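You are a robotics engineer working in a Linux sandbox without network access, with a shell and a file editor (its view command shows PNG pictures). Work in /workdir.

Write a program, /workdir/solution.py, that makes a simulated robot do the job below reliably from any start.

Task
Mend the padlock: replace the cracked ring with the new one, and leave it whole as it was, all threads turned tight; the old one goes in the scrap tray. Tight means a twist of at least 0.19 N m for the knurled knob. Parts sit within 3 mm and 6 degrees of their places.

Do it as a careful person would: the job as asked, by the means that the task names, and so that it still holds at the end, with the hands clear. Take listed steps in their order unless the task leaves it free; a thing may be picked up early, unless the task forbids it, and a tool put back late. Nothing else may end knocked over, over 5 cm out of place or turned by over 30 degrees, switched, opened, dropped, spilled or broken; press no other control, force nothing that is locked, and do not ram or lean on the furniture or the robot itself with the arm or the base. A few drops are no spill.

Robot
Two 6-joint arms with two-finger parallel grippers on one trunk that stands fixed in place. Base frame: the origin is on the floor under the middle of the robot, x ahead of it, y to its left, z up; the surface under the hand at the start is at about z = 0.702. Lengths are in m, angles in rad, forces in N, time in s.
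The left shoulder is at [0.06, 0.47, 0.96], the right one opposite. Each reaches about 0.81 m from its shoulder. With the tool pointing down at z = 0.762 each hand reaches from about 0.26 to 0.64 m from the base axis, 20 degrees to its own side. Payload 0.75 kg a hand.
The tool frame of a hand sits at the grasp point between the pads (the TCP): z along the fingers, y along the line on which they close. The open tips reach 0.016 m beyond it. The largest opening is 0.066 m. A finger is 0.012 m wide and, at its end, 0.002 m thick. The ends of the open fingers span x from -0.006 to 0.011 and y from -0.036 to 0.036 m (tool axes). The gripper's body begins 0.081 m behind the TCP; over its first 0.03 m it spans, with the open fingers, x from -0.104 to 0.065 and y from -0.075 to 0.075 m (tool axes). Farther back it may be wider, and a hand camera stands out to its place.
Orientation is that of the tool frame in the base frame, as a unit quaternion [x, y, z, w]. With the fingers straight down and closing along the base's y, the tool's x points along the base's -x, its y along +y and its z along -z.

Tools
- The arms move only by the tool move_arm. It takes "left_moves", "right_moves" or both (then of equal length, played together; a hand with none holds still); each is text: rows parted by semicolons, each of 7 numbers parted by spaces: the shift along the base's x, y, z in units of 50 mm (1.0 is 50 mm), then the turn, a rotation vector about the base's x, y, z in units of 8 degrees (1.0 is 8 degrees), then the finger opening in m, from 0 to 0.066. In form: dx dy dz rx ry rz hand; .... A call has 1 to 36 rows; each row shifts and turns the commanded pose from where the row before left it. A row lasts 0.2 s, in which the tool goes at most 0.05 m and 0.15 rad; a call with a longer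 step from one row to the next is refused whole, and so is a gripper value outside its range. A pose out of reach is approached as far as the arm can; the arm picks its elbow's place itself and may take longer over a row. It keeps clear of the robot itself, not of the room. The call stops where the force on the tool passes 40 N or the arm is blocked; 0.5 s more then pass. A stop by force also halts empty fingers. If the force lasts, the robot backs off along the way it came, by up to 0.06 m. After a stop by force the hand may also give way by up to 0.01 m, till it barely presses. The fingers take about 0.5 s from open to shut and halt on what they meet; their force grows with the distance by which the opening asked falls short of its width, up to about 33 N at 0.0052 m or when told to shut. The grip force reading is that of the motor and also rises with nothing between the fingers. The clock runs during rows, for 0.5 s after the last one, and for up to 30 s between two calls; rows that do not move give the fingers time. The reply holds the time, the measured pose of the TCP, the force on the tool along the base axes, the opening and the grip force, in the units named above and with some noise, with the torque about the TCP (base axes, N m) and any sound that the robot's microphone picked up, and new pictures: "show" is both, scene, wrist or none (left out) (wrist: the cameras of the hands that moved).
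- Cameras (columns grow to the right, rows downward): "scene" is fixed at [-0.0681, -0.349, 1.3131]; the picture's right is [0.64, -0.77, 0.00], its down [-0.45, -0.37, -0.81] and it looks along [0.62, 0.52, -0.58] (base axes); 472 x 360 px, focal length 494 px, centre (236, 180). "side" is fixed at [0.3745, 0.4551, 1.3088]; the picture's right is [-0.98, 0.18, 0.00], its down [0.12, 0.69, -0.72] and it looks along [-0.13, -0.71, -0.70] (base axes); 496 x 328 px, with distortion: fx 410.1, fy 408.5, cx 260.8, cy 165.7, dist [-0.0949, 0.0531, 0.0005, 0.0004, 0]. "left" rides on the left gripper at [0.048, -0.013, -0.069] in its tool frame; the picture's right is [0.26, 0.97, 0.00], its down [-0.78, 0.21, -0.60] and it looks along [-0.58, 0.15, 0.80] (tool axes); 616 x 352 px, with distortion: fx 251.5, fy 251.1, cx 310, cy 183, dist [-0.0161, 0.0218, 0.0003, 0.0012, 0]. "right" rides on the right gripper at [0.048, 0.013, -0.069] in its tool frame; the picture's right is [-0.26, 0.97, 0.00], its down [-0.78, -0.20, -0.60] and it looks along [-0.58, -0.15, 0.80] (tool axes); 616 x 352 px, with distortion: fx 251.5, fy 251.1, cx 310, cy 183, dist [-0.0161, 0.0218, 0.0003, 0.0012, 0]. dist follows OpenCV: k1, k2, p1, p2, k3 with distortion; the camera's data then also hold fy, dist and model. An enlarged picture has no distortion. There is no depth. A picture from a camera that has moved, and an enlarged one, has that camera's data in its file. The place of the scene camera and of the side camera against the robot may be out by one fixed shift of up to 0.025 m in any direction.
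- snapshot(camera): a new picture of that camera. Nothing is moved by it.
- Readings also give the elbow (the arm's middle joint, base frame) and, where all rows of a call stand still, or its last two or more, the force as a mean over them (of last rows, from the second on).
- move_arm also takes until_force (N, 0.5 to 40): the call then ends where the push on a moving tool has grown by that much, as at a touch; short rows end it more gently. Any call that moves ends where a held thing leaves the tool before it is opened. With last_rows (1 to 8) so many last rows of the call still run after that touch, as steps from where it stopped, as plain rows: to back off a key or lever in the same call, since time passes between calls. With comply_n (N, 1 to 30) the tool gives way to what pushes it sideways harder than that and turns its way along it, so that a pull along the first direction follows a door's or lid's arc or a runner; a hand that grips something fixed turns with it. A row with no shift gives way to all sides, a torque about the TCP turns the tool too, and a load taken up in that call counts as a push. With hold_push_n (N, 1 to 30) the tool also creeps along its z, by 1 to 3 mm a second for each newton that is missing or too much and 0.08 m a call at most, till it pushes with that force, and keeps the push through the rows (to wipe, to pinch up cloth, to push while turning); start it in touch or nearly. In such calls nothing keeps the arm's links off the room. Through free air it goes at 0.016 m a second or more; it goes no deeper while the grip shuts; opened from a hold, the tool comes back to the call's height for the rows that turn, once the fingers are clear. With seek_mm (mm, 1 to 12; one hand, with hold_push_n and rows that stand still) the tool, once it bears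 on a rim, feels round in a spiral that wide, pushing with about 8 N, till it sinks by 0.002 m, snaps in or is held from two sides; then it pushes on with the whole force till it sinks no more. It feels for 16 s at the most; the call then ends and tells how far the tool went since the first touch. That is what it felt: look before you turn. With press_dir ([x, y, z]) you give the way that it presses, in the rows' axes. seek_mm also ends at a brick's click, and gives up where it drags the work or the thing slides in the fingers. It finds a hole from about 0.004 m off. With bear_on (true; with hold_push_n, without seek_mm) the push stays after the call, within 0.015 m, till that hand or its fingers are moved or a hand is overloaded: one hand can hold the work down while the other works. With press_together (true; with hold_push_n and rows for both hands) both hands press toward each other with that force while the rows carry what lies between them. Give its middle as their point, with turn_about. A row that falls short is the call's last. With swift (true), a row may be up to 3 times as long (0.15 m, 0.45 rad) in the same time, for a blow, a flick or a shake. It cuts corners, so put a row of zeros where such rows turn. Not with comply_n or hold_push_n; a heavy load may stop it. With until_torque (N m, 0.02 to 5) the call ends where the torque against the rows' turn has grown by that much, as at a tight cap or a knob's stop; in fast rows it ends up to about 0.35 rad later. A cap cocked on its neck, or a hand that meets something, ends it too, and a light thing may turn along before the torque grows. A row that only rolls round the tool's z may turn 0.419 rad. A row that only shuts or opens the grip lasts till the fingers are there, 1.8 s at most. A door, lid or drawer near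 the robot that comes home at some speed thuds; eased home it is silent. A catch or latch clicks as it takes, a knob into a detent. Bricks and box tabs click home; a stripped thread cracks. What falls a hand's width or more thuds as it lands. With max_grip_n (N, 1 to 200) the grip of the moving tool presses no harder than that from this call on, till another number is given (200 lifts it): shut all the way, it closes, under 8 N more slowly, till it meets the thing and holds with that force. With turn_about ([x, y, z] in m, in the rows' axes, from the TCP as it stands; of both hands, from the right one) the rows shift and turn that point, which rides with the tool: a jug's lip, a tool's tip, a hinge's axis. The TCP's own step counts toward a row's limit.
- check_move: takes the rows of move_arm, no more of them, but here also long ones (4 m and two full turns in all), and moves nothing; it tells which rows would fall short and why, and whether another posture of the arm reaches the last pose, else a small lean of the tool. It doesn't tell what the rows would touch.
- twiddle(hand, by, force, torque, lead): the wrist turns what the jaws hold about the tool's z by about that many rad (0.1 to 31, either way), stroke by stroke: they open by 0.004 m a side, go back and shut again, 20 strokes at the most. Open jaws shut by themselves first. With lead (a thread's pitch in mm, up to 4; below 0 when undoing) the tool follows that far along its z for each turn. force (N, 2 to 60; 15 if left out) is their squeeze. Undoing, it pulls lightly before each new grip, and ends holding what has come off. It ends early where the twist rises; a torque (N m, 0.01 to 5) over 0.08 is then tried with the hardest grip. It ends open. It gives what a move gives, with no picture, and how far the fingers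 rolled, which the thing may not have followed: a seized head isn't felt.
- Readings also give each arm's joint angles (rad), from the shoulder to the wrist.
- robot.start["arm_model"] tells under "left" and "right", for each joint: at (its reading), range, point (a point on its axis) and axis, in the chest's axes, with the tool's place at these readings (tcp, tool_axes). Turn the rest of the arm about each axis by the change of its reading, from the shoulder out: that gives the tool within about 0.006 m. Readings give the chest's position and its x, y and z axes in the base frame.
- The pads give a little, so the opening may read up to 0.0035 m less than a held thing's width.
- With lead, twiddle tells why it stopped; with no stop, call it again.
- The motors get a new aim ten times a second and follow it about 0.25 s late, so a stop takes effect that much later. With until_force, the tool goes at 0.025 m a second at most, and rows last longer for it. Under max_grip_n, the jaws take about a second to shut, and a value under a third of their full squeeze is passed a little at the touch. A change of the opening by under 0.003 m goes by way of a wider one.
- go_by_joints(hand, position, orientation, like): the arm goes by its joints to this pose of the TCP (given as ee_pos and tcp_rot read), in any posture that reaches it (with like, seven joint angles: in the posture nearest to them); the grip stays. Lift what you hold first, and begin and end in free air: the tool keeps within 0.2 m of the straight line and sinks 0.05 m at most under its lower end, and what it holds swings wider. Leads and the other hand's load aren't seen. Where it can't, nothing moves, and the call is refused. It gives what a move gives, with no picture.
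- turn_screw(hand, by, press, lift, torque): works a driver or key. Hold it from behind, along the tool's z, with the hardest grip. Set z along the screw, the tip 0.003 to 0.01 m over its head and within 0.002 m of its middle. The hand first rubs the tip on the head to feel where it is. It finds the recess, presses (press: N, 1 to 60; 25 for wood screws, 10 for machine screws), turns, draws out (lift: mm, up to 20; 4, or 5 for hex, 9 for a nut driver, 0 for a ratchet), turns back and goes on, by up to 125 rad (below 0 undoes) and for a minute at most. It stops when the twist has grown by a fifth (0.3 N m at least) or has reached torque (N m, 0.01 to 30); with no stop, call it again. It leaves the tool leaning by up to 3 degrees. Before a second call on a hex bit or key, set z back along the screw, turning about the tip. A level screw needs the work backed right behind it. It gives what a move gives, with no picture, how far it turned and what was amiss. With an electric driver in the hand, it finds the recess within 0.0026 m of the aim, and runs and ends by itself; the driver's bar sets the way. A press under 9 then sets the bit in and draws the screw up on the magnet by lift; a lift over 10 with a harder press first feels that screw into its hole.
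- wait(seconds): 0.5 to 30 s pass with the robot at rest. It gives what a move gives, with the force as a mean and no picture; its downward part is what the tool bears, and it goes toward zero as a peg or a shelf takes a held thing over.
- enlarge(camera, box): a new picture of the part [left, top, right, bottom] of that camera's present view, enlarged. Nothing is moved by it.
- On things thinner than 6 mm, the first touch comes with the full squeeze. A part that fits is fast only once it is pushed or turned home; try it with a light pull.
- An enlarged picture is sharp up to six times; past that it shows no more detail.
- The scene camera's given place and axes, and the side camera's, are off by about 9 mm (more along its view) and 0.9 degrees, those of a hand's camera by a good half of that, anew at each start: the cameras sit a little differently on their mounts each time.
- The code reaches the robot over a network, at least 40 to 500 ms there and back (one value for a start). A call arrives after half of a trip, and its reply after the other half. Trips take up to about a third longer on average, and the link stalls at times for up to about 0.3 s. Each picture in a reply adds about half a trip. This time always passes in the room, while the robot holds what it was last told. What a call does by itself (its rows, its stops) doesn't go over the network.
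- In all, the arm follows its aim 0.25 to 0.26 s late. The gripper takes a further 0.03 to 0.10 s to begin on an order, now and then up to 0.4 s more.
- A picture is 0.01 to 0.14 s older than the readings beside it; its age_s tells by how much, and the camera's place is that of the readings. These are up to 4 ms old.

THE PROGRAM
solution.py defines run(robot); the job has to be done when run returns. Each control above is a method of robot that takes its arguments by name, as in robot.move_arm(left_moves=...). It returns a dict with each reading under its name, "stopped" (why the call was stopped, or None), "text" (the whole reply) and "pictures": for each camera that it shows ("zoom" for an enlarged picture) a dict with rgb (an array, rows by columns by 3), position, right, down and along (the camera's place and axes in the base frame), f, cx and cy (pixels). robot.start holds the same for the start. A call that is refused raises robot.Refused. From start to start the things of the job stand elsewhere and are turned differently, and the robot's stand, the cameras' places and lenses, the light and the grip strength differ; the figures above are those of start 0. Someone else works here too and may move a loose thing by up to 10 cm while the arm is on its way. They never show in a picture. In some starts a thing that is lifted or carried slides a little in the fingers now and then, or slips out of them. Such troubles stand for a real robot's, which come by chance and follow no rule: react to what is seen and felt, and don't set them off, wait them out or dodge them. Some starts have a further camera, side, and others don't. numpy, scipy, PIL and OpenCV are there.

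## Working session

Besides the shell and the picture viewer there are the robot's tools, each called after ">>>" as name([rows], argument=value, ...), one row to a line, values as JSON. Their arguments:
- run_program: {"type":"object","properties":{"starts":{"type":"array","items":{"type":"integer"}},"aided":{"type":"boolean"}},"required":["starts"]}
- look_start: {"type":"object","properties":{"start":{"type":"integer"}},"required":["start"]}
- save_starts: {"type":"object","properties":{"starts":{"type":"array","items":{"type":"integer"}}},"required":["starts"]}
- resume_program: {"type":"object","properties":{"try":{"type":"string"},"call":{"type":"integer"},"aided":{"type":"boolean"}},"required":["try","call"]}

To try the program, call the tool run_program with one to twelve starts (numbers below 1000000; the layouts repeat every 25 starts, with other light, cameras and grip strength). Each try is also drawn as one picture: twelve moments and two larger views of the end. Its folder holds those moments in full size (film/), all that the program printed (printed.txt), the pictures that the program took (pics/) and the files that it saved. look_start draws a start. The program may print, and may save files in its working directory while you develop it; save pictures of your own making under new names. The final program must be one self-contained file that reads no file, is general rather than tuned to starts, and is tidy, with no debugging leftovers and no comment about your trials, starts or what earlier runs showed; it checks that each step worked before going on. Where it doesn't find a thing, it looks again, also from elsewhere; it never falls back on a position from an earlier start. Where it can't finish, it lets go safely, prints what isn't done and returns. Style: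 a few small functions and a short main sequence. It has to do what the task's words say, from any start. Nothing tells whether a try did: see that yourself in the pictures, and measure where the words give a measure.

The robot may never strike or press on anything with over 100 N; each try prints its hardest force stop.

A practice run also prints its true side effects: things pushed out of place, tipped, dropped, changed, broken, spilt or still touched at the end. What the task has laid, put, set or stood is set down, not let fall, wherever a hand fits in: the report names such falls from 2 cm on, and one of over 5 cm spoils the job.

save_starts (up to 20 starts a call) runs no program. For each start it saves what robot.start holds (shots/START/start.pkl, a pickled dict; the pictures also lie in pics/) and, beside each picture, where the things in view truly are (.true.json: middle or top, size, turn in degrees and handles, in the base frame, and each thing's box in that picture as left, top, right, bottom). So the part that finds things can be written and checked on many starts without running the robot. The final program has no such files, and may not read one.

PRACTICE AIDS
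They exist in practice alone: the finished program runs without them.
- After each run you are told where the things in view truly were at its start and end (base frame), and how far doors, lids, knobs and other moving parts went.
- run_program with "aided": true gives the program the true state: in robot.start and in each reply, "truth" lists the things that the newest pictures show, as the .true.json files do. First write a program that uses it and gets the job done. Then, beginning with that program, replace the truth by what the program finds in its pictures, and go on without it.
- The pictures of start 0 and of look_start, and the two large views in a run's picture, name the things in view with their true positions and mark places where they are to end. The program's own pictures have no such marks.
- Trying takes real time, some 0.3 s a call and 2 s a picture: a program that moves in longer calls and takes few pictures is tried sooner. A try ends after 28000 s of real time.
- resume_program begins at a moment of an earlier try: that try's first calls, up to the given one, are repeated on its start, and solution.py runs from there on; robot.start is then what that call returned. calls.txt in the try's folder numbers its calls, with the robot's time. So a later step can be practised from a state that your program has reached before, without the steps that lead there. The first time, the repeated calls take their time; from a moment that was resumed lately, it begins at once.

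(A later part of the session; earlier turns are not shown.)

```bash
cd /workdir && sed -n 520,1010p solution.py
```

```text
        """How awkward each of the tool poses is; infinite where it is out of reach."""
        (wrist, over), tilt = self.stretch(tools), np.pi - lean(tools)
        roll = np.arctan2((tools[..., :3, 1] * wrist).sum(axis=-1), -(tools[..., :3, 0] * wrist).sum(axis=-1))
        return np.where((over < 0) & (tilt < 50 * DEG) & (abs(roll) < 2.75),
                        tilt + 0.01 * roll ** 2 + 0.6 * ramp(over, -0.033, 0) + 0.3 * ramp(over, -0.006, 0), np.inf)

    def take(self, reply):
        """Take in the readings of a reply; the tool's place refines the joint angles, which come rounded."""
        self.stopped = reply['stopped'] or 'would meet' in reply['text'] and 'the arm would meet the robot'
        self.opening = reply[self.name + '_opening']
        q = np.array(reply[self.name + '_joint angles'])[JOINTS]
        T, jacobian = self.forward(q)
        self.pull, self.twist = -reply[self.name + '_force'][2], -T[:3, 2] @ reply[self.name + '_wrist_torque']
        miss = reply[self.name + '_ee_pos'] - T[:3, 3]
        self.read = q + jacobian[:3].T @ np.linalg.solve(jacobian[:3] @ jacobian[:3].T + 0.005 * np.eye(3), miss)

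    def jump(self, q):
        """Go to joint angles in free air by an absolute command, which rids the aim of errors that rows add up."""
        aim = q - self.errors[:6] + self.sag
        T = self.forward(aim)[0]
        self.take(self.robot.go_by_joints(hand=self.name, position=T[:3, 3].tolist(),
                                          orientation=Rotation.from_matrix(T[:3, :3]).as_quat().tolist(),
                                          like=np.insert(aim, 2, 0).tolist()))
        self.aim = self.read + self.sag if self.stopped else aim
        if self.stopped:
            raise Trouble(self.stopped)

    def renew_aim(self):
        """Jump on the spot, if the robot allows it here."""
        with contextlib.suppress(self.robot.Refused):
            self.jump(self.q)

    def row(self, a, b):
        """The step from one joint aim to another in the units of move_arm."""
        return gap(self.forward(a)[0], self.forward(b)[0]) / ([.05] * 3 + [8 * DEG] * 3)

    def stages(self, a, b):
        """Joint aims that lead from a to b in steps short enough for a row."""
        row, rolls = self.row(a, b), abs(b - a)[:5].max() < 1e-9
        aims = np.linspace(a, b, int(max(norm(row[:3]) / 0.7, norm(row[3:]) / (2.99 if rolls else 1))) + 2)
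        return [b] if len(aims) == 2 else [q for ends in zip(aims, aims[1:]) for q in self.stages(*ends)]

    def send(self, aims, **options):
        """Command a series of joint aims."""
        aims = [q for a, b in zip([self.aim, *aims], aims) for q in self.stages(a, b)]
        for first in range(0, len(aims), 36):
            chunk = [self.aim] + aims[first:first + 36]
            text = '; '.join(' '.join('%.5f' % v for v in (*self.row(a, b), self.grip))
                             for a, b in zip(chunk, chunk[1:]))
            self.take(self.robot.move_arm(**{self.name + '_moves': text}, **options))
            self.aim = self.read + self.sag if self.stopped else chunk[-1]
            if self.stopped and 'torque grew' in self.stopped:
                return
            if self.stopped:
                raise Trouble(self.stopped)

    def follow(self, path, free=True):
        """Go along a series of joint angles, leading each joint by its sag and friction. Free moves teach the sag."""
        steps = np.diff([self.q, *path], axis=0)
        leads = np.sign(steps) * FRICTION * (abs(steps) * len(path) > 0.002)
        self.send(path + leads - self.errors[:6] + self.sag)
        if free and norm(gap(self.tool, self.tool_at(path[-1])) * [1, 1, 1, .1, .1, .1]) > 0.025:
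            self.renew_aim()
            raise Trouble('the %s arm is held up' % self.name)
        if free:
            lag = self.aim - self.read - self.sag
            lag -= np.clip(lag - (lag - leads[-1])[4] * JITTER, -FRICTION, FRICTION)
            self.droop = np.clip(self.droop + lag / 4, DROOP - 0.012, DROOP + 0.012)

    def glide(self, T, speed=0.05, free=True):
        """Take the tool straight to T."""
        start = self.tool
        way = gap(start, T)
        count = int(max(norm(way[:3]) / (0.2 * speed), norm(way[3:]) / 0.1)) + 2
        self.follow([self.reach(moved(start, way * (k + 1) / count)) for k in range(count)], free)

    def small_step(self, miss):
        """Joint step that takes out a small miss with shoulder and wrist alone, as the other joints stray more.

        The elbow only bends back where the arm is overstretched."""
        jacobian = self.forward(self.q)[1][[0, 1, 2, 5]]
        step = np.r_[0, 0, 0.06 * ramp(self.stretch(self.tool)[1], 0, 3 * MM), 0, 0, 0]
        wanted = np.r_[self.board[:3, :3] @ miss[:3], miss[5]] - jacobian @ step
        step[[1, 3, 4, 5]] = np.linalg.solve(jacobian[:, [1, 3, 4, 5]], wanted)
        return step.clip(-.08, .08)

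    def nudge(self, miss, free=True):
        self.follow(self.q + np.outer([0.5, 1], self.small_step(miss)), free)

    def stir(self, T, radius):
        """Press down and feel round over the place of T in a spiral, out and back."""
        miss = gap(self.tool, T) * [1, 1, 0, 0, 0, 1]
        spiral = [radius * np.sin(a / 4) * np.r_[np.cos(a), np.sin(a), 0, 0, 0, 0]
                  for a in np.linspace(0, 4 * np.pi, 17)]
        self.send([self.read + self.sag - 5 * GIVE + self.small_step(miss + offset) for offset in spiral])

    def settle(self, T, within=1.2 * MM, level=2.5 * MM):
        """Take the tool straight to T and go on correcting till it is that near, sideways and in height."""
        for tries in range(14):
            miss, ease = gap(self.tool, T), 1 + 0.1 * max(tries - 4, 0)
            miss[2] *= abs(miss[2]) > level * ease
            if norm(miss[3:5]) > 2 * DEG * ease or norm(miss * [1, 1, .5, 0, 0, .06]) > 6 * MM:
                self.glide(T)
            elif miss[2] or norm(miss * [1, 1, 0, 0, 0, .02]) > within * ease:
                self.nudge(miss)
            else:
                return
        if norm(gap(self.tool, T)[:3]) > 4 * MM:
            raise Trouble('something is in the way of the hand')

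    def lower(self, T):
        """Feel down to T in short steps, stopping at what is in the way; gives the height that is left."""
        for height in np.arange(-1.5 * MM, self.tool[2, 3] - T[2, 3] - MM, 4 * MM)[::-1]:
            self.nudge(gap(self.tool, raised(T, height)), free=False)
            if self.tool[2, 3] - T[2, 3] > height + 2.5 * MM and self.pull < -2.5:
                break
        return self.tool[2, 3] - T[2, 3]

    def roll(self, turn, pace=0.41, pressing=False, **options):
        """Roll the wrist to the left, by pace in each row, with the other joints at ease unless pressing."""
        aim = self.aim if pressing else self.read + self.sag
        self.send(np.linspace(aim, aim + turn * self.leftward, int(abs(turn) / pace) + 2), **options)

        self.grip, self.burden = opening, 0
        self.send([self.aim])

    def picture(self, at=None, zoom=1.0):
        """A picture from the hand, enlarged round a point; taken again if the arm has crept since its reading."""
        size = self.lens.size
        self.lens.pose = self.tool @ self.mount
        middle = size / 2 if at is None else self.lens.project(at)
        corner = np.clip(middle - size / zoom / 2, 0, size - size / zoom)
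        box = [int(v) for v in np.r_[corner, corner + size / zoom]]
        for _ in range(3):
            pic = Picture(self.robot.enlarge(camera=self.name, box=box)['pictures']['zoom'])
            if abs(gap(self.forward(self.read)[0] @ self.rough_mount, pic.pose)[2]) < 1.3 * MM:
                break
            self.take(self.robot.wait(seconds=0.5))
        pic.read, pic.opening = self.read, self.opening
        return self.posed(pic)

    def posed(self, pic, bodies=()):
        """The picture with its camera's pose and the fingers in its view as they are now believed to have been."""
        tool = self.tool_at(pic.read + self.errors[:6])
        margin = MM + 1.5 * np.sqrt(self.doubt[12, 12])
        pic.pose = tool @ self.mount
        pic.bodies = [(s, tool @ at, margin) for s, at in fingers(pic.opening)] + list(bodies)
        return pic

    def learn(self, pics, pieces, eye, reach, scatter, least_share=0.7):
        """Correct the errors by the best of several fits of a thing's edges; eye() is the camera's pose against it."""
        errors, effect = self.errors, []
        for pic in pics:
            pic.pose = eye()
        for self.errors in errors + 1e-5 * np.eye(18):
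            effect.append(gap(np.eye(4), pic.pose @ inv(eye())) / 1e-5)
        self.errors, effect = errors, np.transpose(effect)
        doubt = effect @ self.doubt @ effect.T + spread(*[0.1 * MM] * 3, *[0.001] * 3)
        shifts = {0, -scatter, scatter}
        fits = [fit(pic, pieces, np.eye(4), doubt, reach, np.r_[x, y, 0, 0, 0, 0])
                for pic in pics for x in shifts for y in shifts]
        step, left, share = max(fits, key=lambda found: found[2])
        if share > least_share:
            gain = self.doubt @ effect.T @ inv(doubt)
            self.errors, self.doubt = errors + gain @ step, self.doubt - gain @ (doubt - left) @ gain.T
        return share > least_share

    def sight_board(self, pic, bodies, reach=8, scatter=0.0, least_share=0.7):
        travel = min(abs(pic.read - self.looked).max(), 1)
        self.doubt = self.doubt + spread(.002, .003, .003, .004, .004, .004, *[0] * 12) * (0.1 + travel)
        self.looked = pic.read
        return self.learn([self.posed(pic, bodies)], [(BOARD if reach > 10 else BOARD_TOP, np.eye(4))],
                          lambda: self.tool_at(pic.read + self.errors[:6]) @ self.mount, reach, scatter, least_share)

    def regain_board(self, pic, bodies):
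        """Allow that the board has been pushed or turned, if the picture then shows it very clearly."""
        doubt, self.doubt = self.doubt, self.doubt + PUSHED
        if self.sight_board(pic, bodies, 25, 6 * MM, least_share=0.85):
            return True
        self.doubt = doubt
        return False

    def sight_fingers(self, pics):
        for pic in pics:
            pic.bodies = []
        return self.learn(pics, fingers(self.opening, FINGERS), lambda: self.mount, 16, 6 * MM)


# ---------------------------------------------------------------- the bench: what lies where

HOVER = 0.038
ABOUT = np.arange(-180, 180, 15) * DEG
FLAT = spread(.005, .005, .0004, .005, .005, .1)
ROLLING = [spun(yaw) @ pitched(tilt * DEG)
           for tilt, step in ((0, 24), (22, 3), (60, 2), (90, 1), (120, 2), (158, 3), (180, 24))
           for yaw in ABOUT[::step]]
LYING = [spun(yaw) for yaw in ABOUT]
LEANING = [T @ pose(turn=turn) for T in LYING[::2]
           for turn in ([0, .5, 0], [0, -.5, 0], [0, 1.1, 0], [0, -1.1, 0], [.7, 0, 0], [-.7, 0, 0])]
AGAIN = spread(.002, .002, .002, .04, .04, .04)
ASKEW = spread(.005, .005, .005, .2, .2, .2)
GRIPPED = spread(.003, .001, .003, .02, .1, .03)


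class Thing:
    """A loose thing. Its seat is its pose on the padlock; held is its pose in the tool frame while it is gripped."""

    def __init__(self, name, shape, seat=(0, 0, 0), pinch=(0, 0, 0), turns=np.arange(0, 360, 6) * DEG):
        self.name, self.shape, self.held, self.lost, self.read, self.missed = name, shape, None, False, False, []
        self.seat = self.pose = pose(np.array(seat) * MM)
        self.leeway, self.least_credit = 1.5 * MM + shape.size[2] / 13, 0.3 if shape is KNOB else 0.42
        self.attitudes = {TRAY: LYING, PLATE: LYING + LEANING}.get(shape, ROLLING)
        self.grasp = DOWN @ pose(np.array(pinch) * -MM)
        self.grasps = np.array([spun(turn) @ pitched(pitch) @ self.grasp
                                @ pose([0, 0, -4 * MM * abs(np.sin(2 * pitch))])
                                for turn in turns for pitch in np.arange(-180, 180, 5) * DEG])

    def distance_from(self, bodies):
        theirs = np.vstack([carry(T, shape.points) for shape, T, *_ in bodies])
        return min(distance(carry(self.pose, self.shape.points), bodies).min(),
                   distance(theirs, [(self.shape, self.pose)]).min())


@functools.lru_cache(8)
def hand_points(opening):
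    """Points all over fingers, gripper body, the box on its back, wrist and camera, in the tool frame."""
    points = [carry(at, np.linspace(shape.points[:, None], shape.points, 7).reshape(-1, 3))
              for shape, at in fingers(opening)]
    blocks = (np.mgrid[-52:66:13, -75:76:15, -111:-80:30], np.mgrid[-106:-60:14, -30:31:15, -141:-80:60],
              np.mgrid[-40:41:80, -40:41:80, -240:-139:50], np.mgrid[36:73:12, -36:37:12, -55:-54])
    return np.unique(np.vstack(points + [grid.reshape(3, -1).T * MM for grid in blocks]).round(4), axis=0)


class Bench:
    """What is known of the things on the table, kept up to date by looking from the working arm."""

    def __init__(self, robot):
        self.robot, self.arms, self.frame = robot, [Arm(robot, name) for name in ('left', 'right')], np.eye(4)
        self.arm, self.seeks, self.blocked, self.troubled = None, 0, [], False
        self.knob, self.plate, self.old, self.new, self.tray = self.things = [
            Thing('knob', KNOB, (0, 0, 80), (0.8, 0, 9)),
            Thing('end plate', PLATE, (19, 0, 65), (3.5, 0, 14), (0, np.pi)),
            Thing('cracked ring', RING, (0, 0, 54), (3.5, 0, 13.5)),
            Thing('new ring', RING, (0, 0, 54), (3.5, 0, 13)),
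            Thing('scrap tray', TRAY)]

    @property
    def load(self):
        return [thing for thing in self.things if thing.held is not None]

    @property
    def free_arms(self):
        return [self.arm] if self.load else self.arms

    def hand_and_load(self, opening):
        """Points all over the hand and what it holds, in the tool frame."""
        loads = [carry(t.held, t.shape.points * [k, k, 1.5]) for t in self.load for k in (.2, .6, 1)]
        return np.vstack([hand_points(opening)] + loads)

    def bodies(self, *without):
        """Shape, pose and margin of everything on the table but the given things."""
        for thing in self.load:
            thing.pose = self.arm.tool @ thing.held
        loose = [(shape, t.pose, MM * (4 if shape in TRAY_WALLS else 1))
                 for t in self.things if not t.lost and t not in without
                 for shape in (TRAY_WALLS + [TRAY_FLOOR] if t is self.tray else [t.shape])]
        return loose + [(shape, self.frame, 0.5 * MM) for shape in FRAME if FRAME not in without]

    def clearance(self, tool, points, *without):
        """Room between points on the tool and all but the given things; more is asked for far from the fingertips."""
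        placed = carry(tool, points)
        low = placed[:, 2] < max(0.115, placed[:, 2].min() + MM)
        room = distance(placed[low], self.bodies(*without) + GROUND) - 7 * MM * ramp(points[low, 2], .01, -.04)
        return min(room.min(), distance(placed, [(SHELF, np.eye(4)), (TRUNK, inv(self.arms[0].board))]).min())

    def fits(self, arm, tool, thing, gape, room):
        """Whether the hand, opened by gape more than the thing, has that room at a pose and can get there."""
        points = hand_points(thing.shape.size[1] + gape)
        return self.clearance(tool, points, thing) > room and arm.inverse(tool) is not None

    def sunk(self, thing, T):
        """The pose T, let down from a little higher onto what is under it."""
        T, bodies, sole = raised(T, 0.02), self.bodies(thing) + GROUND, thing.shape.points @ T[:3, :3].T * [0.8, 0.8, 1]
        for _ in range(20):
            T = raised(T, -max(distance(T[:3, 3] + sole, bodies).min(), 0))
        return T

    def rest(self, thing, T):
        """The pose T, laid flat or on its side, whichever is nearer, on what is under it."""
        axis, tilt = np.cross([0, 0, 1], T[:3, 2]), lean(T)
        turn = axis / (norm(axis) + 1e-9) * (round(tilt / QUARTER) * QUARTER - tilt)
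        return self.sunk(thing, moved(T, np.r_[0, 0, 0, turn]))

    def solid(self, thing, T):
        """From 1 where a thing at pose T just touches other things to 0 where it floats or reaches into them."""
        room = distance(carry(T, np.vstack([thing.shape.points, thing.shape.core])), self.bodies(thing) + GROUND).min()
        return ramp(room, -6 * MM, -3.5 * MM) * ramp(room, 9 * MM, 5 * MM)

    def travel(self, T):
        """Go to T by the joints, rising as far as the things on the way need."""
        arm, goal = self.arm, self.arm.reach(T)
        arm.renew_aim()
        points = self.hand_and_load(max(arm.opening, arm.grip))
        way, up, lifts = np.linspace(arm.q, goal, 25), np.array([0, -.012, 0, 0, .012, 0]), np.zeros(25)
        for k, q in enumerate(way):
            while lifts[k] < 40 and self.clearance(arm.tool_at(q + lifts[k] * up), points, *self.load) < 8 * MM:
                lifts[k] += 1
        lifts = np.max([np.r_[lifts[1:], 0], lifts, np.r_[0, lifts[:-1]]], axis=0)
        lifts = np.minimum(np.maximum.accumulate(lifts), np.maximum.accumulate(lifts[::-1])[::-1])
        way = np.vstack([arm.q, way + lifts[:, None] * up, goal])
        steps = np.array([gap(arm.tool_at(a), arm.tool_at(b)) for a, b in zip(way, way[1:])])
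        lengths = np.maximum(norm(steps[:, :3], axis=1) / .022, norm(steps[:, 3:], axis=1) / .11)
        rows = np.r_[0, np.cumsum(lengths + 1e-6)]
        at = np.r_[np.arange(rows[-1] - .75, 0, -1)[::-1], max(rows[-1] - .25, 0), rows[-1]]
        arm.follow(np.transpose([np.interp(at, rows, joint) for joint in way.T]))

    def viewpoint(self, arm, point, away, azimuth):
        """Cost and tool pose of the arm's best view onto a point from one side, at least that far away."""
        tools = np.array([pose(point, [0, 0, yaw]) @ pitched(tilt) @ DOWN @ pose([side * far - .02, 0, -far])
                          for yaw in ABOUT for tilt in np.arange(-40, 41, 8) * DEG
                          for far in (away, away + .04, away + .08) for side in (0, .4)])
        rays = (tools @ arm.mount)[:, :3, 3] - point
        off = norm(rays / norm(rays, axis=1)[:, None] - (spun(azimuth) @ pitched(28 * DEG))[:3, 2], axis=1)
        cost = np.where(rays[:, 2] > 0.6 * norm(rays, axis=1),
                        0.5 * arm.effort(tools) + 2 * off + 4 * norm(rays, axis=1), np.inf)
        for k in np.argsort(cost)[:np.isfinite(cost).sum()]:
            sight = distance(np.linspace(point, point + rays[k], 30)[8:], self.bodies(*self.things)).min()
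            room = self.clearance(tools[k], self.hand_and_load(OPEN), *self.load)
            if min(sight, room) > 0.015 and arm.inverse(tools[k]) is not None:
                return cost[k] + (arm is not self.arm), tools[k]
        return np.inf, None

    def face(self, point, away, azimuth):
        """Turn a hand's camera on a point from one side; gives whether that could be done."""
        options = [(*self.viewpoint(arm, point, away, azimuth), arm) for arm in self.free_arms]
        _, tool, arm = min(options, key=lambda option: option[0])
        if tool is not None:
            self.employ(arm)
            arm.grip = 0 if self.load else OPEN
            self.travel(tool)
        return tool is not None

    def look(self):
        """A whole picture from the hand, with the arm's errors and the pose of the padlock's frame corrected by it."""
        pic = self.arm.picture()
        if self.arm.sight_board(pic, self.bodies()) or self.arm.regain_board(pic, self.bodies()):
            self.arm.posed(pic, self.bodies(FRAME))
            play = spread(.001, .001, *[1e-5] * 3, .02)
            step, _, share = fit(pic, [(s, np.eye(4)) for s in FRAME], self.frame, play, 4)
            if share > 0.6:
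                self.frame = self.frame @ pose(step[:3], step[3:])
        return pic

    def close_up(self, thing, at, fill):
        """A picture in which a thing at a place fills about that much of the height, as far as enlarging helps."""
        pic, width = self.look(), 0.085 if thing is self.knob else thing.shape.size[0]
        zoom = min(fill * norm(pic.pose[:3, 3] - at) * pic.size[1] / pic.f / width, 2.5)
        return self.arm.posed(self.arm.picture(at, zoom) if zoom > 1.25 else pic, self.bodies(thing))

    def note(self, thing, T, pics):
        """Take a thing to be at pose T, where the pictures have shown it."""
        lettered = read_letters(pics, T, thing.read and not thing.lost) if thing is self.new else None
        thing.pose, thing.read, thing.lost = T if lettered is None else lettered, lettered is not None, False
        if thing is self.new and cracked(pics[-1], T):
            self.old.pose, self.new.pose = self.new.pose, self.old.pose
            self.old.held, self.new.held, self.new.lost = self.new.held, None, True
            raise Trouble('the ring taken for the new one is the cracked one')

    def inspect(self, thing, doubt=FLAT):
        """Correct the pose of a thing; the farther it seems from where it should be, the clearer it has to show."""
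        self.bodies()
        pic = self.close_up(thing, thing.pose[:3, 3], 0.6)
        doubt, axes = (doubt, np.eye(4)) if thing.held is None else (GRIPPED, self.arm.tool)
        fits = [refine(pic, thing.shape, T, doubt, 10, axes)
                for T in (thing.pose, slide(pic, thing.shape, thing.pose, 7 * MM))]
        scores = [credit(pic, thing.shape, T, 0)[0] - 0.2 * ramp(norm(gap(thing.pose, T)[:3]), 4 * MM, 0.01)
                  for T in fits]
        if max(scores) < thing.least_credit:
            thing.lost = True
            raise Trouble('the %s is not where it should be' % thing.name)
        self.note(thing, fits[np.argmax(scores)], [pic])
        if thing.held is not None:
            thing.held = inv(self.arm.tool) @ thing.pose

    def identify(self, thing, pics, at):
        """Credit and pose of the thing near a place, in whatever attitude, as the pictures together show it."""
        shape, fits = thing.shape, []
        starts = [self.sunk(thing, pose(at) @ turn) for turn in thing.attitudes] + [self.frame @ thing.seat]
        for pic in pics:
            others = [other for other in pics if other is not pic]
            seeds = [refine(pic, shape, slide(pic, shape, T, 0.028), ASKEW) for T in starts]
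            for T in sorted(seeds, key=lambda seed: -credit(pic, shape, seed)[0])[:5]:
                ray = gap(T, pic.pose)[:3] * np.linspace(-0.12, 0.12, 41)[:, None]
                depths = sum(credit(other, shape, T, blur=MM, shifts=ray) for other in others) - norm(ray, axis=1)
                T, score = pose(ray[depths.argmax()]) @ T, 0
                for view in *others, pic:
                    T = refine(view, shape, T, AGAIN, 5)
                    score += credit(view, shape, T)[0] / len(pics)
                fits.append((score * self.solid(thing, T), T))
        score, T = max(fits, key=lambda found: found[0])
        flat = self.rest(thing, T)
        return score, flat if norm(gap(T, flat) / ([3 * MM] * 3 + [6 * DEG] * 3)) < 1 else T

    def seek(self, thing, at):
        """Look at a place from three sides; gives whether the thing is there."""
        pics = []
        for azimuth in np.arange(3) * 120 * DEG + self.seeks:
            if self.face(at, 0.03 + thing.shape.size[0], azimuth):
                pics.append(self.close_up(thing, at, 0.35))
        self.seeks += 1
        if len(pics) < 2:
            return False
        score, T = self.identify(thing, pics, at)
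        if score > thing.least_credit + 0.1:
            self.note(thing, T, pics)
        return not thing.lost

    def likely(self, thing, pics):
        """The few likeliest poses of a thing on the table."""
        turns = ABOUT / 2 if thing in (self.plate, self.tray) else [0]
        return itertools.islice(match(pics, thing.shape, [0, 0, 4 * MM], (.25, .35), turns), 4)

    def guesses(self, thing):
        """Where to look for a lost thing: under its last place, where views from high up suggest, on the padlock."""
        if thing.pose is not None:
            yield thing.pose
        for arm in self.free_arms:
            self.employ(arm)
            pics, arm.grip = [], 0 if self.load else OPEN
            for tool, earlier in zip(self.lookout(arm), arm.views):
                self.travel(tool)
                pics.append(arm.posed(self.look(), self.bodies()))
                pics[-1].earlier = arm.posed(earlier, arm.viewed)
            yield from self.likely(thing, pics)
            yield raised(self.plate.seat, 0.01)

    def find(self, thing):
        """Search for a thing if it is lost."""
        if thing.lost and thing.held is None:
            if not any(self.seek(thing, self.sunk(thing, guess)[:3, 3]) for guess in self.guesses(thing)):
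                raise Trouble('the %s is not to be found' % thing.name)

    def lookout(self, arm):
        """Tool poses high over the board from which an arm's camera sees all round it."""
        side = np.sign(arm.shoulder[1])
        back = arm.shoulder * [1, 1, 0] * max(1 - 0.6 / norm(arm.shoulder[:2]), 0)
        return [hand(back + [x, y * side, z], yaw * DEG * side)
                for x, y, z, yaw in ((-.1, .01, .2, -15), (-.03, .02, .15, 70), (-.03, .06, .15, -100))]

    def retire(self):
        """Take both hands well clear of the table."""
        if self.arm:
            self.travel(self.lookout(self.arm)[0])
        for arm in self.arms:
            arm.jump(arm.reach(inv(arm.board) @ hand([.33, .42 * np.sign(arm.pivots[0][1]), 1.03])))
        self.arm = None

    def employ(self, arm):
        """Bring this arm over the board, with the other out of the way."""
        if arm is not self.arm:
            self.retire()
            arm.jump(arm.reach(self.lookout(arm)[0]))
            self.arm = arm
        if not arm.views:
            self.calibrate(arm)

    def calibrate(self, arm):
        """Learn an arm's errors from views of its fingers and of the board, which are kept to show later changes."""
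        views = []
        for tool in self.lookout(arm):
            self.travel(tool)
            views.append(arm.picture())
            arm.assume(arm.rough_board)
            arm.sight_fingers(views)
            doubt = arm.doubt
            arm.sight_board(views[0], [], 25, 25 * MM, least_share=0.6)
        for reach in (16, 8):
            self.sketch(views)
            arm.doubt = doubt
            seen = [arm.sight_board(pic, self.bodies(), reach) for pic in views]
        if not any(seen):
            raise Trouble('the %s hand does not see the board' % arm.name)
        arm.views, arm.viewed = views, self.bodies()

    def sketch(self, pics):
        """Note the likeliest places of tray and new ring, unless an arm has looked the board over already."""
        for thing in () if any(arm.views for arm in self.arms) else (self.tray, self.new):
            thing.pose = next(self.likely(thing, [self.arm.posed(pic, self.bodies(thing)) for pic in pics]), None)
            thing.lost = thing.pose is None
```

```bash
cd /workdir && sed -n 1010,1500p solution.py
```

```text
    def survey(self):
        """Find the board from all cameras, then the tray and the new ring from the nearer hand."""
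        if self.arm:
            self.retire()
        pics = [Picture(self.robot.snapshot(camera=name)['pictures'][name])
                for name in ('scene', 'side') if name in self.robot.start['pictures']]
        for arm in self.arms:
            arm.assume(np.eye(4))
            pics.append(arm.picture())
        board = next(match(pics, BOARD, [.45, 0, .712], (.35, .35), np.arange(-90, 90, 6) * DEG), None)
        if board is None:
            self.retire()
            raise Trouble('the board is not to be seen')
        for arm in self.arms:
            arm.assume(board)
        self.arms.sort(key=lambda arm: norm(arm.shoulder))
        self.employ(self.arms[0])
        for thing in self.tray, self.new:
            thing.lost = True
            self.find(thing)
        return True


# ---------------------------------------------------------------- handling

GAPE = 14 * MM          # how much wider than a thing the fingers come down round it
RELEASE = 6 * MM        # and how much wider they open to let it go
ROOM = 1.5 * MM         # what the fingers keep from other things
PLATE_WEIGHT = 1.7      # N


def easiest(bench, arm, thing, tools, cost, gape, room):
    """The first pose of the cheapest row of tool poses at all of which the arm's hand fits, or None."""
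    cost = cost + arm.effort(tools).sum(axis=1) + 0.02 * norm(tools[:, 0] - arm.tool, axis=(1, 2))
    for row in tools[np.argsort(cost)[:min(np.isfinite(cost).sum(), 800)]]:
        if all(bench.fits(arm, tool, thing, gape, room) for tool in row):
            return row[0]
    return None


def choose_grasp(bench, thing, goal):
    """Employ an arm that can take a thing and give its tool pose, or None.

    A grasp that also suits the goal comes first, and one that closes along another line than those that have missed."""
    ways, lines = ([thing.pose, goal], [thing.pose])[goal is None:], (thing.pose @ thing.grasps)[:, :3, 1]
    cost = sum(0.3 * (abs(lines @ tool[:3, 1]) > 0.9) for tool in thing.missed) - 1.5 * lean(thing.grasps)
    for room, places, arm, gape in itertools.product((ROOM, 0, -ROOM), ways, bench.arms, (GAPE, RELEASE)):
        tool = easiest(bench, arm, thing, np.array(places) @ thing.grasps[:, None], cost, gape, room)
        if tool is not None:
            bench.employ(arm)
            arm.grip = thing.shape.size[1] + gape
            return tool
    return None


def approach(bench, thing, choose):
    """Hover over the tool pose that choose gives, if any, and look at the thing, till that pose stays as it is."""
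    tool = choose()
    for looks in range(4):
        if tool is None or looks and norm(gap(bench.arm.tool, raised(tool, HOVER)) * [1, 1, .2, .03, .03, .03]) < 0.012:
            return tool
        before = thing.pose
        bench.travel(raised(tool, HOVER))
        bench.inspect(thing)
        change = norm(gap(before, thing.pose) * [1, 1, 1, .03, .03, .03])
        tool = thing.pose @ inv(before) @ tool if looks and change < 3 * MM else choose()
    raise Trouble('the %s is not seen clearly' % thing.name)


def close_on(arm, thing, tool):
    """Come down round a thing and shut the fingers; they have to stay at its height and as far apart as it is wide."""
    arm.settle(raised(tool, thing.shape.size[2] + 3 * MM), 2 * MM, 5 * MM)
    arm.settle(tool, level=thing.leeway - MM)
    arm.set_grip(0)
    if not holds(arm, thing) or abs(gap(arm.tool, tool)[2]) > thing.leeway:
        raise Trouble('the fingers did not meet the %s squarely' % thing.name)


def holds(arm, thing):
    return abs(arm.opening - thing.shape.size[1]) < 4.5 * MM


def take_hold(bench, thing):
    thing.held = inv(bench.arm.tool) @ thing.pose
    thing.held[1, 3], bench.arm.burden = 0, PLATE_WEIGHT * (thing is bench.plate)


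def on_padlock(bench, thing):
    return thing.distance_from(bench.bodies(*bench.things)) < 0.01


def in_tray(bench, thing):
    return distance(thing.pose[:3, 3], [(TRAY, bench.tray.pose)]) < 0


def comes_off(bench, thing):
    """Pull lightly on a thing gripped on the padlock till it rises; if the padlock hangs on it, let it back."""
    arm, start = bench.arm, bench.arm.tool
    if not on_padlock(bench, thing):
        return True
    for height in range(5 if thing is bench.knob else 13, 18, 4):
        arm.glide(raised(start, height * MM), free=False)
        if arm.pull > 4.8 + arm.burden / 2:
            break
        if gap(start, arm.tool)[2] > 4 * MM:
            return True
    arm.settle(start)
    return False


def lift(bench, thing):
    bench.arm.glide(raised(bench.arm.tool, HOVER - 8 * MM * on_padlock(bench, thing)), 0.03)
    bench.inspect(thing)


def hemmed_in(bench, thing, shift=np.eye(4)):
    tools = shift @ thing.pose @ thing.grasps[:, None]
    return all(easiest(bench, arm, thing, tools, 0, RELEASE, ROOM) is None for arm in bench.arms)


def make_room(bench, thing):
    """Lay by a loose part that leaves the fingers no room beside a thing."""
    for other in bench.knob, bench.plate, bench.old, bench.new:
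        loose = not (other is thing or other.lost or bench.load or on_padlock(bench, other))
        near = loose and other.distance_from([(thing.shape, thing.pose)]) < 0.01
        if near and hemmed_in(bench, thing) and not hemmed_in(bench, other):
            pick(bench, other)
    for other in bench.load:
        lay_by(bench, other)


def choose_hook(bench, thing, shift):
    """Employ an arm that can shift a thing with the shut fingertips in its hole; give its tool pose, or None."""
    hole = carry(thing.pose, [-thing.seat[0, 3], 0, 0]) + [0, 0, 2 * MM]
    tools = np.array([pose(hole) @ turn @ pitched(tilt * DEG) @ hand([-5 * MM, 0, 0], roll) for turn in LYING
                      for tilt in range(25, 45, 3) for roll in (0, np.pi) if turn[:3, 0] @ shift[:3, 3] > -MM])
    for arm in bench.arms:
        tool = easiest(bench, arm, thing, np.stack([tools, shift @ tools], axis=1), 0, -thing.shape.size[1], ROOM)
        if tool is not None:
            bench.employ(arm)
            arm.grip = OPEN
            return tool
    return None


def slide_out(bench, thing):
    """Slide a thing with a hole toward where it can be gripped, if there is such a place near."""
    ways = [way for way in 0.02 * np.array(LYING)[:, :3, 0]
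            if bench.solid(thing, pose(way) @ thing.pose) and not hemmed_in(bench, thing, pose(way))]
    shift = pose(max(ways, key=lambda way: way @ sum(ways), default=(0, 0, 0)))
    tool = approach(bench, thing, lambda: choose_hook(bench, thing, shift)) if ways else None
    if tool is not None:
        bench.arm.set_grip(0)
        bench.arm.settle(raised(tool, 9 * MM))
        bench.arm.lower(tool)
        bench.arm.glide(raised(shift @ bench.arm.tool, -6 * MM), 0.02, free=False)
        thing.pose = shift @ thing.pose
        bench.arm.glide(raised(bench.arm.tool, HOVER))


def pick(bench, thing, goal=None):
    """Take a thing and lift it clear, unless it is in the hand. If it seems out of reach, the other arm looks too."""
    if thing.held is not None:
        return
    make_room(bench, thing)
    tool = approach(bench, thing, lambda: choose_grasp(bench, thing, goal))
    if tool is None:
        if thing is not bench.knob and all(arm.views for arm in bench.arms) and not on_padlock(bench, thing):
            slide_out(bench, thing)
        thing.lost = True
        bench.employ(next(arm for arm in bench.arms if arm is not bench.arm))
        raise Trouble('the %s could not be gripped where it lay' % thing.name)
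    thing.missed.append(tool)
    close_on(bench.arm, thing, tool)
    thing.missed.clear()
    take_hold(bench, thing)
    if not comes_off(bench, thing):
        thing.held = None
        raise Trouble('the %s sticks' % thing.name)
    lift(bench, thing)


def let_go(bench, thing):
    """Open the fingers, draw back, and see where the thing has come to lie."""
    arm = bench.arm
    thing.pose, thing.held = bench.rest(thing, arm.tool @ thing.held), None
    arm.set_grip(arm.opening + (GAPE if bench.fits(arm, raised(arm.tool, 4 * MM), thing, GAPE, 0) else RELEASE))
    arm.glide(raised(arm.tool, HOVER))
    if not thing.lost:
        bench.inspect(thing)


def stances(thing):
    """Poses in which the hand can stand the held thing on the origin so that it is plain how it comes to lie."""
    poses = np.array([spun(yaw) @ pitched(tilt) @ DOWN @ thing.held
                      for yaw in ABOUT for tilt in np.arange(-45, 50, 5) * DEG])
    poses[:, :3, 3] = np.outer((poses[:, 2, :3] @ thing.shape.points.T).min(axis=1), [0, 0, -1])
    return poses[(abs(poses[:, 2, 2]) > 0.88) | (abs(poses[:, 2, 2]) < 0.06)]


def choose_place(bench, thing, places, cost, gape, room):
    """Tool pose that brings the held thing, as upright as may be, to the best of the given poses; or None."""
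    tools = places @ inv(thing.held)
    return easiest(bench, bench.arm, thing, tools.reshape(-1, 1, 4, 4), (cost + 5 * lean(places)).ravel(), gape, room)


def set_down(bench, thing, tool):
    """Lower the held thing and let it go.

    If it touches too early, another place is tried; if there too, it has slid in the grip."""
    bench.arm.settle(raised(tool, 22 * MM), 2 * MM, 4 * MM)
    bench.arm.glide(raised(tool, 8 * MM))
    if bench.arm.lower(raised(tool, -MM)) > 7 * MM and not thing.lost:
        bench.blocked.append((thing.shape, tool @ thing.held))
        thing.lost = True
        raise Trouble('the %s touches down too early' % thing.name)
    let_go(bench, thing)


def lay_by(bench, thing, taker=None):
    """Set the held thing down on a free part of the board, within reach of the arm that is to take it.

    A place where it could not be turned upright is not used again."""
    cell, grid = 5 * MM, square(0.2, 5 * MM)
    taken = bench.bodies(thing) + bench.blocked + GROUND[:1] + [(TRAY, bench.tray.pose)] * (not bench.tray.lost)
    room = np.minimum(distance(grid + [0, 0, cell], taken), (BOARD.size / 2 - abs(grid))[..., :2].min(axis=-1) + cell)
    room -= thing.shape.size[1] / 2
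    spots = grid[::2, ::2][room[::2, ::2] > 6 * MM]
    places = np.array([pose(spot) for spot in spots])[:, None] @ stances(thing)
    ends = [places[..., :2, 3] + places[..., :2, 0] * side * np.diff(thing.shape.size[:2]) / 2 for side in (1, -1)]
    room = np.min([room[tuple(np.moveaxis(np.rint(end / cell).astype(int) + len(grid) // 2, -1, 0))]
                   for end in ends], axis=0)
    shoulder = (taker or bench.arms[0]).shoulder
    remote = norm(spots, axis=1) + ramp(norm((spots - shoulder)[:, :2], axis=1), 0.55, 0.7)
    facing = places[..., :2, 2] @ shoulder[:2]
    cost = np.where(room > 6 * MM, (0.5 + lean(places)) * ramp(room, 0.025, 0) + remote[:, None] - facing, np.inf)
    for margin, gape in itertools.product((ROOM, 0, -ROOM), (GAPE + RELEASE, RELEASE)):
        tool = choose_place(bench, thing, places, cost, gape, margin)
        if tool is not None:
            if lean(tool @ thing.held) > 1:
                bench.blocked.append((thing.shape, tool @ thing.held))
            bench.travel(raised(tool, HOVER))
            return set_down(bench, thing, tool)
    bench.blocked.clear()
    raise Trouble('there is no room to set the %s down' % thing.name)


def held_squarely(knob):
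    """Whether the knob's axis is about that of the wrist; if so, the two are taken to be parallel from here on."""
    squarely = lean(knob.held) > 175 * DEG and abs(knob.held[0, 3] - MM) < 2.5 * MM
    if squarely:
        knob.held = pose(knob.held[:3, 3]) @ DOWN
    return squarely


def slip_on(bench, thing, seat, within):
    """Lower the held thing over the spindle to its seat, feeling round where it bears on something."""
    arm, clear = bench.arm, STUD_TOP + thing.shape.size[2] / 2 - seat[2, 3] + 4.5 * MM
    bench.travel(raised(seat, clear + 12 * MM) @ inv(thing.held))
    bench.inspect(thing)
    if thing is bench.knob and not held_squarely(thing):
        raise Trouble('the knob has turned in the fingers')
    tool = bench.frame @ seat @ inv(thing.held)
    arm.settle(raised(tool, clear), 0.7 * MM)
    for radius in (0, 3, 4, 5, 6, 6):
        if radius:
            arm.stir(tool, radius * MM)
        if arm.lower(tool) < within:
            return
    thing.lost = True
    raise Trouble('the %s does not go over the spindle' % thing.name)


def recover(bench):
    """After a trouble: see whether the hand still holds its load and can take it along, and draw back."""
    arm = bench.arm
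    for thing in bench.load:
        if not (holds(arm, thing) and comes_off(bench, thing)):
            thing.pose, thing.held, thing.lost = arm.tool @ thing.held, None, True
    if not bench.load:
        arm.set_grip(min(arm.opening + RELEASE, OPEN))
    for _ in range(2 * (arm.tool[2, 3] < 0.13)):
        arm.nudge(np.r_[0, 0, 0.022, 0, 0, 0], free=False)
    arm.renew_aim()


# ---------------------------------------------------------------- the thread

STROKE = 5.2                        # rad that the wrist rolls at a go
RISE = 1.25 * MM * STROKE / (2 * np.pi)
THREAD = 8 * MM                     # how far the knob runs on the spindle
TIGHT = 0.19 + 0.1                  # N m, with what the wrist's friction adds to the reading
STIFF = 0.11                        # and what a knob that runs freely stays under
UPRIGHT = spread(*[.002] * 3, *[1e-4] * 3)


def on_spindle(knob):
    off = norm(gap(knob.pose, raised(knob.seat, THREAD / 2))[:3])
    return knob.held is None and off < THREAD and lean(knob.pose) < 0.2


def on_knob(bench, at, roll):
    """Tool pose that grips the upright knob at a place, the wrist rolled that far."""
    outward = at - bench.arm.shoulder
    return pose(at, [0, 0, np.arctan2(outward[1], outward[0]) + roll]) @ bench.knob.grasp


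def grip_knob(bench, roll):
    """Grip the knob on the spindle with the wrist rolled that far."""
    bench.employ(bench.arms[0])
    arm, knob = bench.arm, bench.knob
    arm.grip, knob.pose = KNOB.size[1] + GAPE, pose(knob.pose[:3, 3])
    above = raised(on_knob(bench, knob.pose[:3, 3], roll), 0.03)
    if norm(gap(arm.tool, above)[:3]) < 0.012 and lean(arm.tool) > 175 * DEG:
        arm.roll((arm.inverse(above) - arm.q) @ arm.leftward)
    else:
        bench.travel(above)
    bench.inspect(knob, UPRIGHT)
    close_on(arm, knob, on_knob(bench, knob.pose[:3, 3], roll))
    if arm.opening < KNOB.size[1] - 2.5 * MM:
        raise Trouble('the fingertips are not on the rim of the knob')


def leave_knob(arm):
    above = raised(arm.tool, 0.03)
    arm.roll(0)
    arm.set_grip(KNOB.size[1] + GAPE)
    arm.glide(above)
    arm.renew_aim()


def wandered(arm, start):
    """Whether the fingers have slid sideways, as they do on a knob that doesn't turn with them."""
    return norm(gap(start, arm.tool)[:2]) > 4 * MM


def unscrew(bench, knob):
    for strokes in range(14):
        grip_knob(bench, -STROKE / 2)
        arm, start = bench.arm, bench.arm.tool
        arm.roll(0.4, pace=0.1)
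        if -arm.twist < STIFF and not wandered(arm, start):
            arm.roll(STROKE - 0.4)
            knob.pose = raised(knob.pose, RISE)
            take_hold(bench, knob)
            if (gap(knob.seat, knob.pose)[2] > THREAD + 0.4 * MM or strokes > 9) and comes_off(bench, knob):
                return lift(bench, knob)
            knob.held = None
        leave_knob(arm)
    raise Trouble('the knob does not come off')


def start_thread(bench, knob):
    pick(bench, knob)
    if knob.lost or not held_squarely(knob):
        return lay_by(bench, knob)
    slip_on(bench, knob, on_knob(bench, knob.seat[:3, 3] + [0, 0, THREAD], STROKE / 2) @ inv(knob.grasp), 1.5 * MM)
    bench.arm.roll(-STROKE, pressing=True)
    knob.pose = bench.arm.tool @ knob.held
    if norm(gap(bench.frame @ knob.seat, knob.pose)[:3]) < THREAD + 0.5 * MM or not comes_off(bench, knob):
        knob.held = None
        leave_knob(bench.arm)


def tighten(arm):
    """Turn the gripped knob on in steps, small ones once it resists; gives the twist that four readings reached."""
    start, twists, turned = arm.tool, [0] * 4, 0
    while turned < STROKE and sorted(twists)[-4] < TIGHT and not wandered(arm, start):
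        step = 0.02 if max(twists[-5:]) > STIFF else 0.18
        arm.send([arm.aim - step * arm.leftward] * 2)
        twists.append(arm.twist)
        turned += step
    return sorted(twists)[-4]


def wind_on(bench, knob):
    """Turn the knob on, stroke by stroke, till it is tight."""
    for _ in range(14):
        grip_knob(bench, STROKE / 2)
        far = knob.pose[2, 3] - knob.seat[2, 3] > 2.6 * RISE
        bench.arm.roll(-STROKE * far, until_torque=STIFF)
        twist = 0 if far else tighten(bench.arm)
        leave_knob(bench.arm)
        if twist >= TIGHT:
            print('The knob is tight: the wrist read %.2f N m.' % twist)
            return
    raise Trouble('the knob does not get tight')


# ---------------------------------------------------------------- the steps, each repeated till it sees its work done

def set_aside(bench, thing):
    bench.find(thing)
    if thing.held is None and thing.pose[2, 3] < 15 * MM and not in_tray(bench, thing):
        return True
    if thing is bench.knob and on_spindle(thing):
        unscrew(bench, thing)
    pick(bench, thing)
    lay_by(bench, thing)


def scrap(bench, ring):
    def place():
        return choose_place(bench, ring, pose(carry(tray.pose, [0, 0, -6 * MM])) @ stances(ring), 0, RELEASE, ROOM)

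    tray = bench.tray
    bench.find(tray)
    bench.find(ring)
    if ring.held is None and in_tray(bench, ring):
        return True
    pick(bench, ring, None if on_padlock(bench, ring) else pose(gap(ring.pose, tray.pose)[:3]) @ ring.pose)
    tool = approach(bench, tray, place)
    if tool is None:
        return lay_by(bench, ring, min(bench.arms, key=lambda arm: norm(arm.shoulder - tray.pose[:3, 3])))
    set_down(bench, ring, tool)


def fit_on(bench, thing):
    bench.find(thing)
    miss = gap(thing.pose, bench.frame @ thing.seat)
    if thing.held is None and norm(miss[:3]) < 2.5 * MM and norm(miss[3:]) < 3 * DEG:
        return True
    pick(bench, thing, raised(thing.seat, 2 * MM))
    tool = thing.seat @ inv(thing.held)
    if thing.lost or lean(tool) < 122 * DEG or not bench.fits(bench.arm, raised(tool, 4 * MM), thing, RELEASE, -ROOM):
        return lay_by(bench, thing)
    slip_on(bench, thing, thing.seat, thing.shape.size[2] / 2)
    let_go(bench, thing)
    for azimuth in (180, 100, 260):
        if thing is bench.new and not thing.read and bench.face(thing.pose[:3, 3], 0.05, azimuth * DEG):
            bench.inspect(thing)


def screw_on(bench, knob):
    bench.find(knob)
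    if not on_spindle(knob):
        return start_thread(bench, knob)
    wind_on(bench, knob)
    bench.inspect(knob, UPRIGHT)
    return gap(knob.seat, knob.pose)[2] < 2.5 * MM


def look_over(bench, ring):
    for thing in bench.tray, ring:
        if not (thing.lost or bench.load) and bench.face(thing.pose[:3, 3], 0.1, 0):
            bench.inspect(thing)
    return scrap(bench, ring)


def withdraw(bench):
    for thing in bench.load:
        lay_by(bench, thing)
    bench.retire()
    return True


def persist(bench, step, *things):
    """Repeat a step till it finds its work done; gives whether it did. Troubles and searches wear the patience too."""
    patience = 50 + bench.seeks
    while patience > bench.seeks:
        try:
            if bench.troubled and bench.arm:
                recover(bench)
            bench.troubled = False
            if step(bench, *things):
                return True
            patience -= 2
        except (Trouble, bench.robot.Refused) as trouble:
            print('Trouble: %s' % trouble)
            bench.troubled, patience = True, patience - 3
    return False


def run(robot):
    bench = Bench(robot)
    job = [('find the parts', Bench.survey),
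           ('take off the knob', set_aside, bench.knob),
           ('take off the end plate', set_aside, bench.plate),
           ('scrap the cracked ring', scrap, bench.old),
           ('fit the new ring', fit_on, bench.new),
           ('put the end plate back', fit_on, bench.plate),
           ('screw the knob tight', screw_on, bench.knob),
           ('see that the cracked ring is still in the tray', look_over, bench.old)]
    while job and persist(bench, *job[0][1:]):
        job.pop(0)
    if not persist(bench, withdraw):
        job.append(('take the hands clear', withdraw))
    print('Not done: ' + ', '.join(words for words, *_ in job) if job else 'The padlock is mended.')
```

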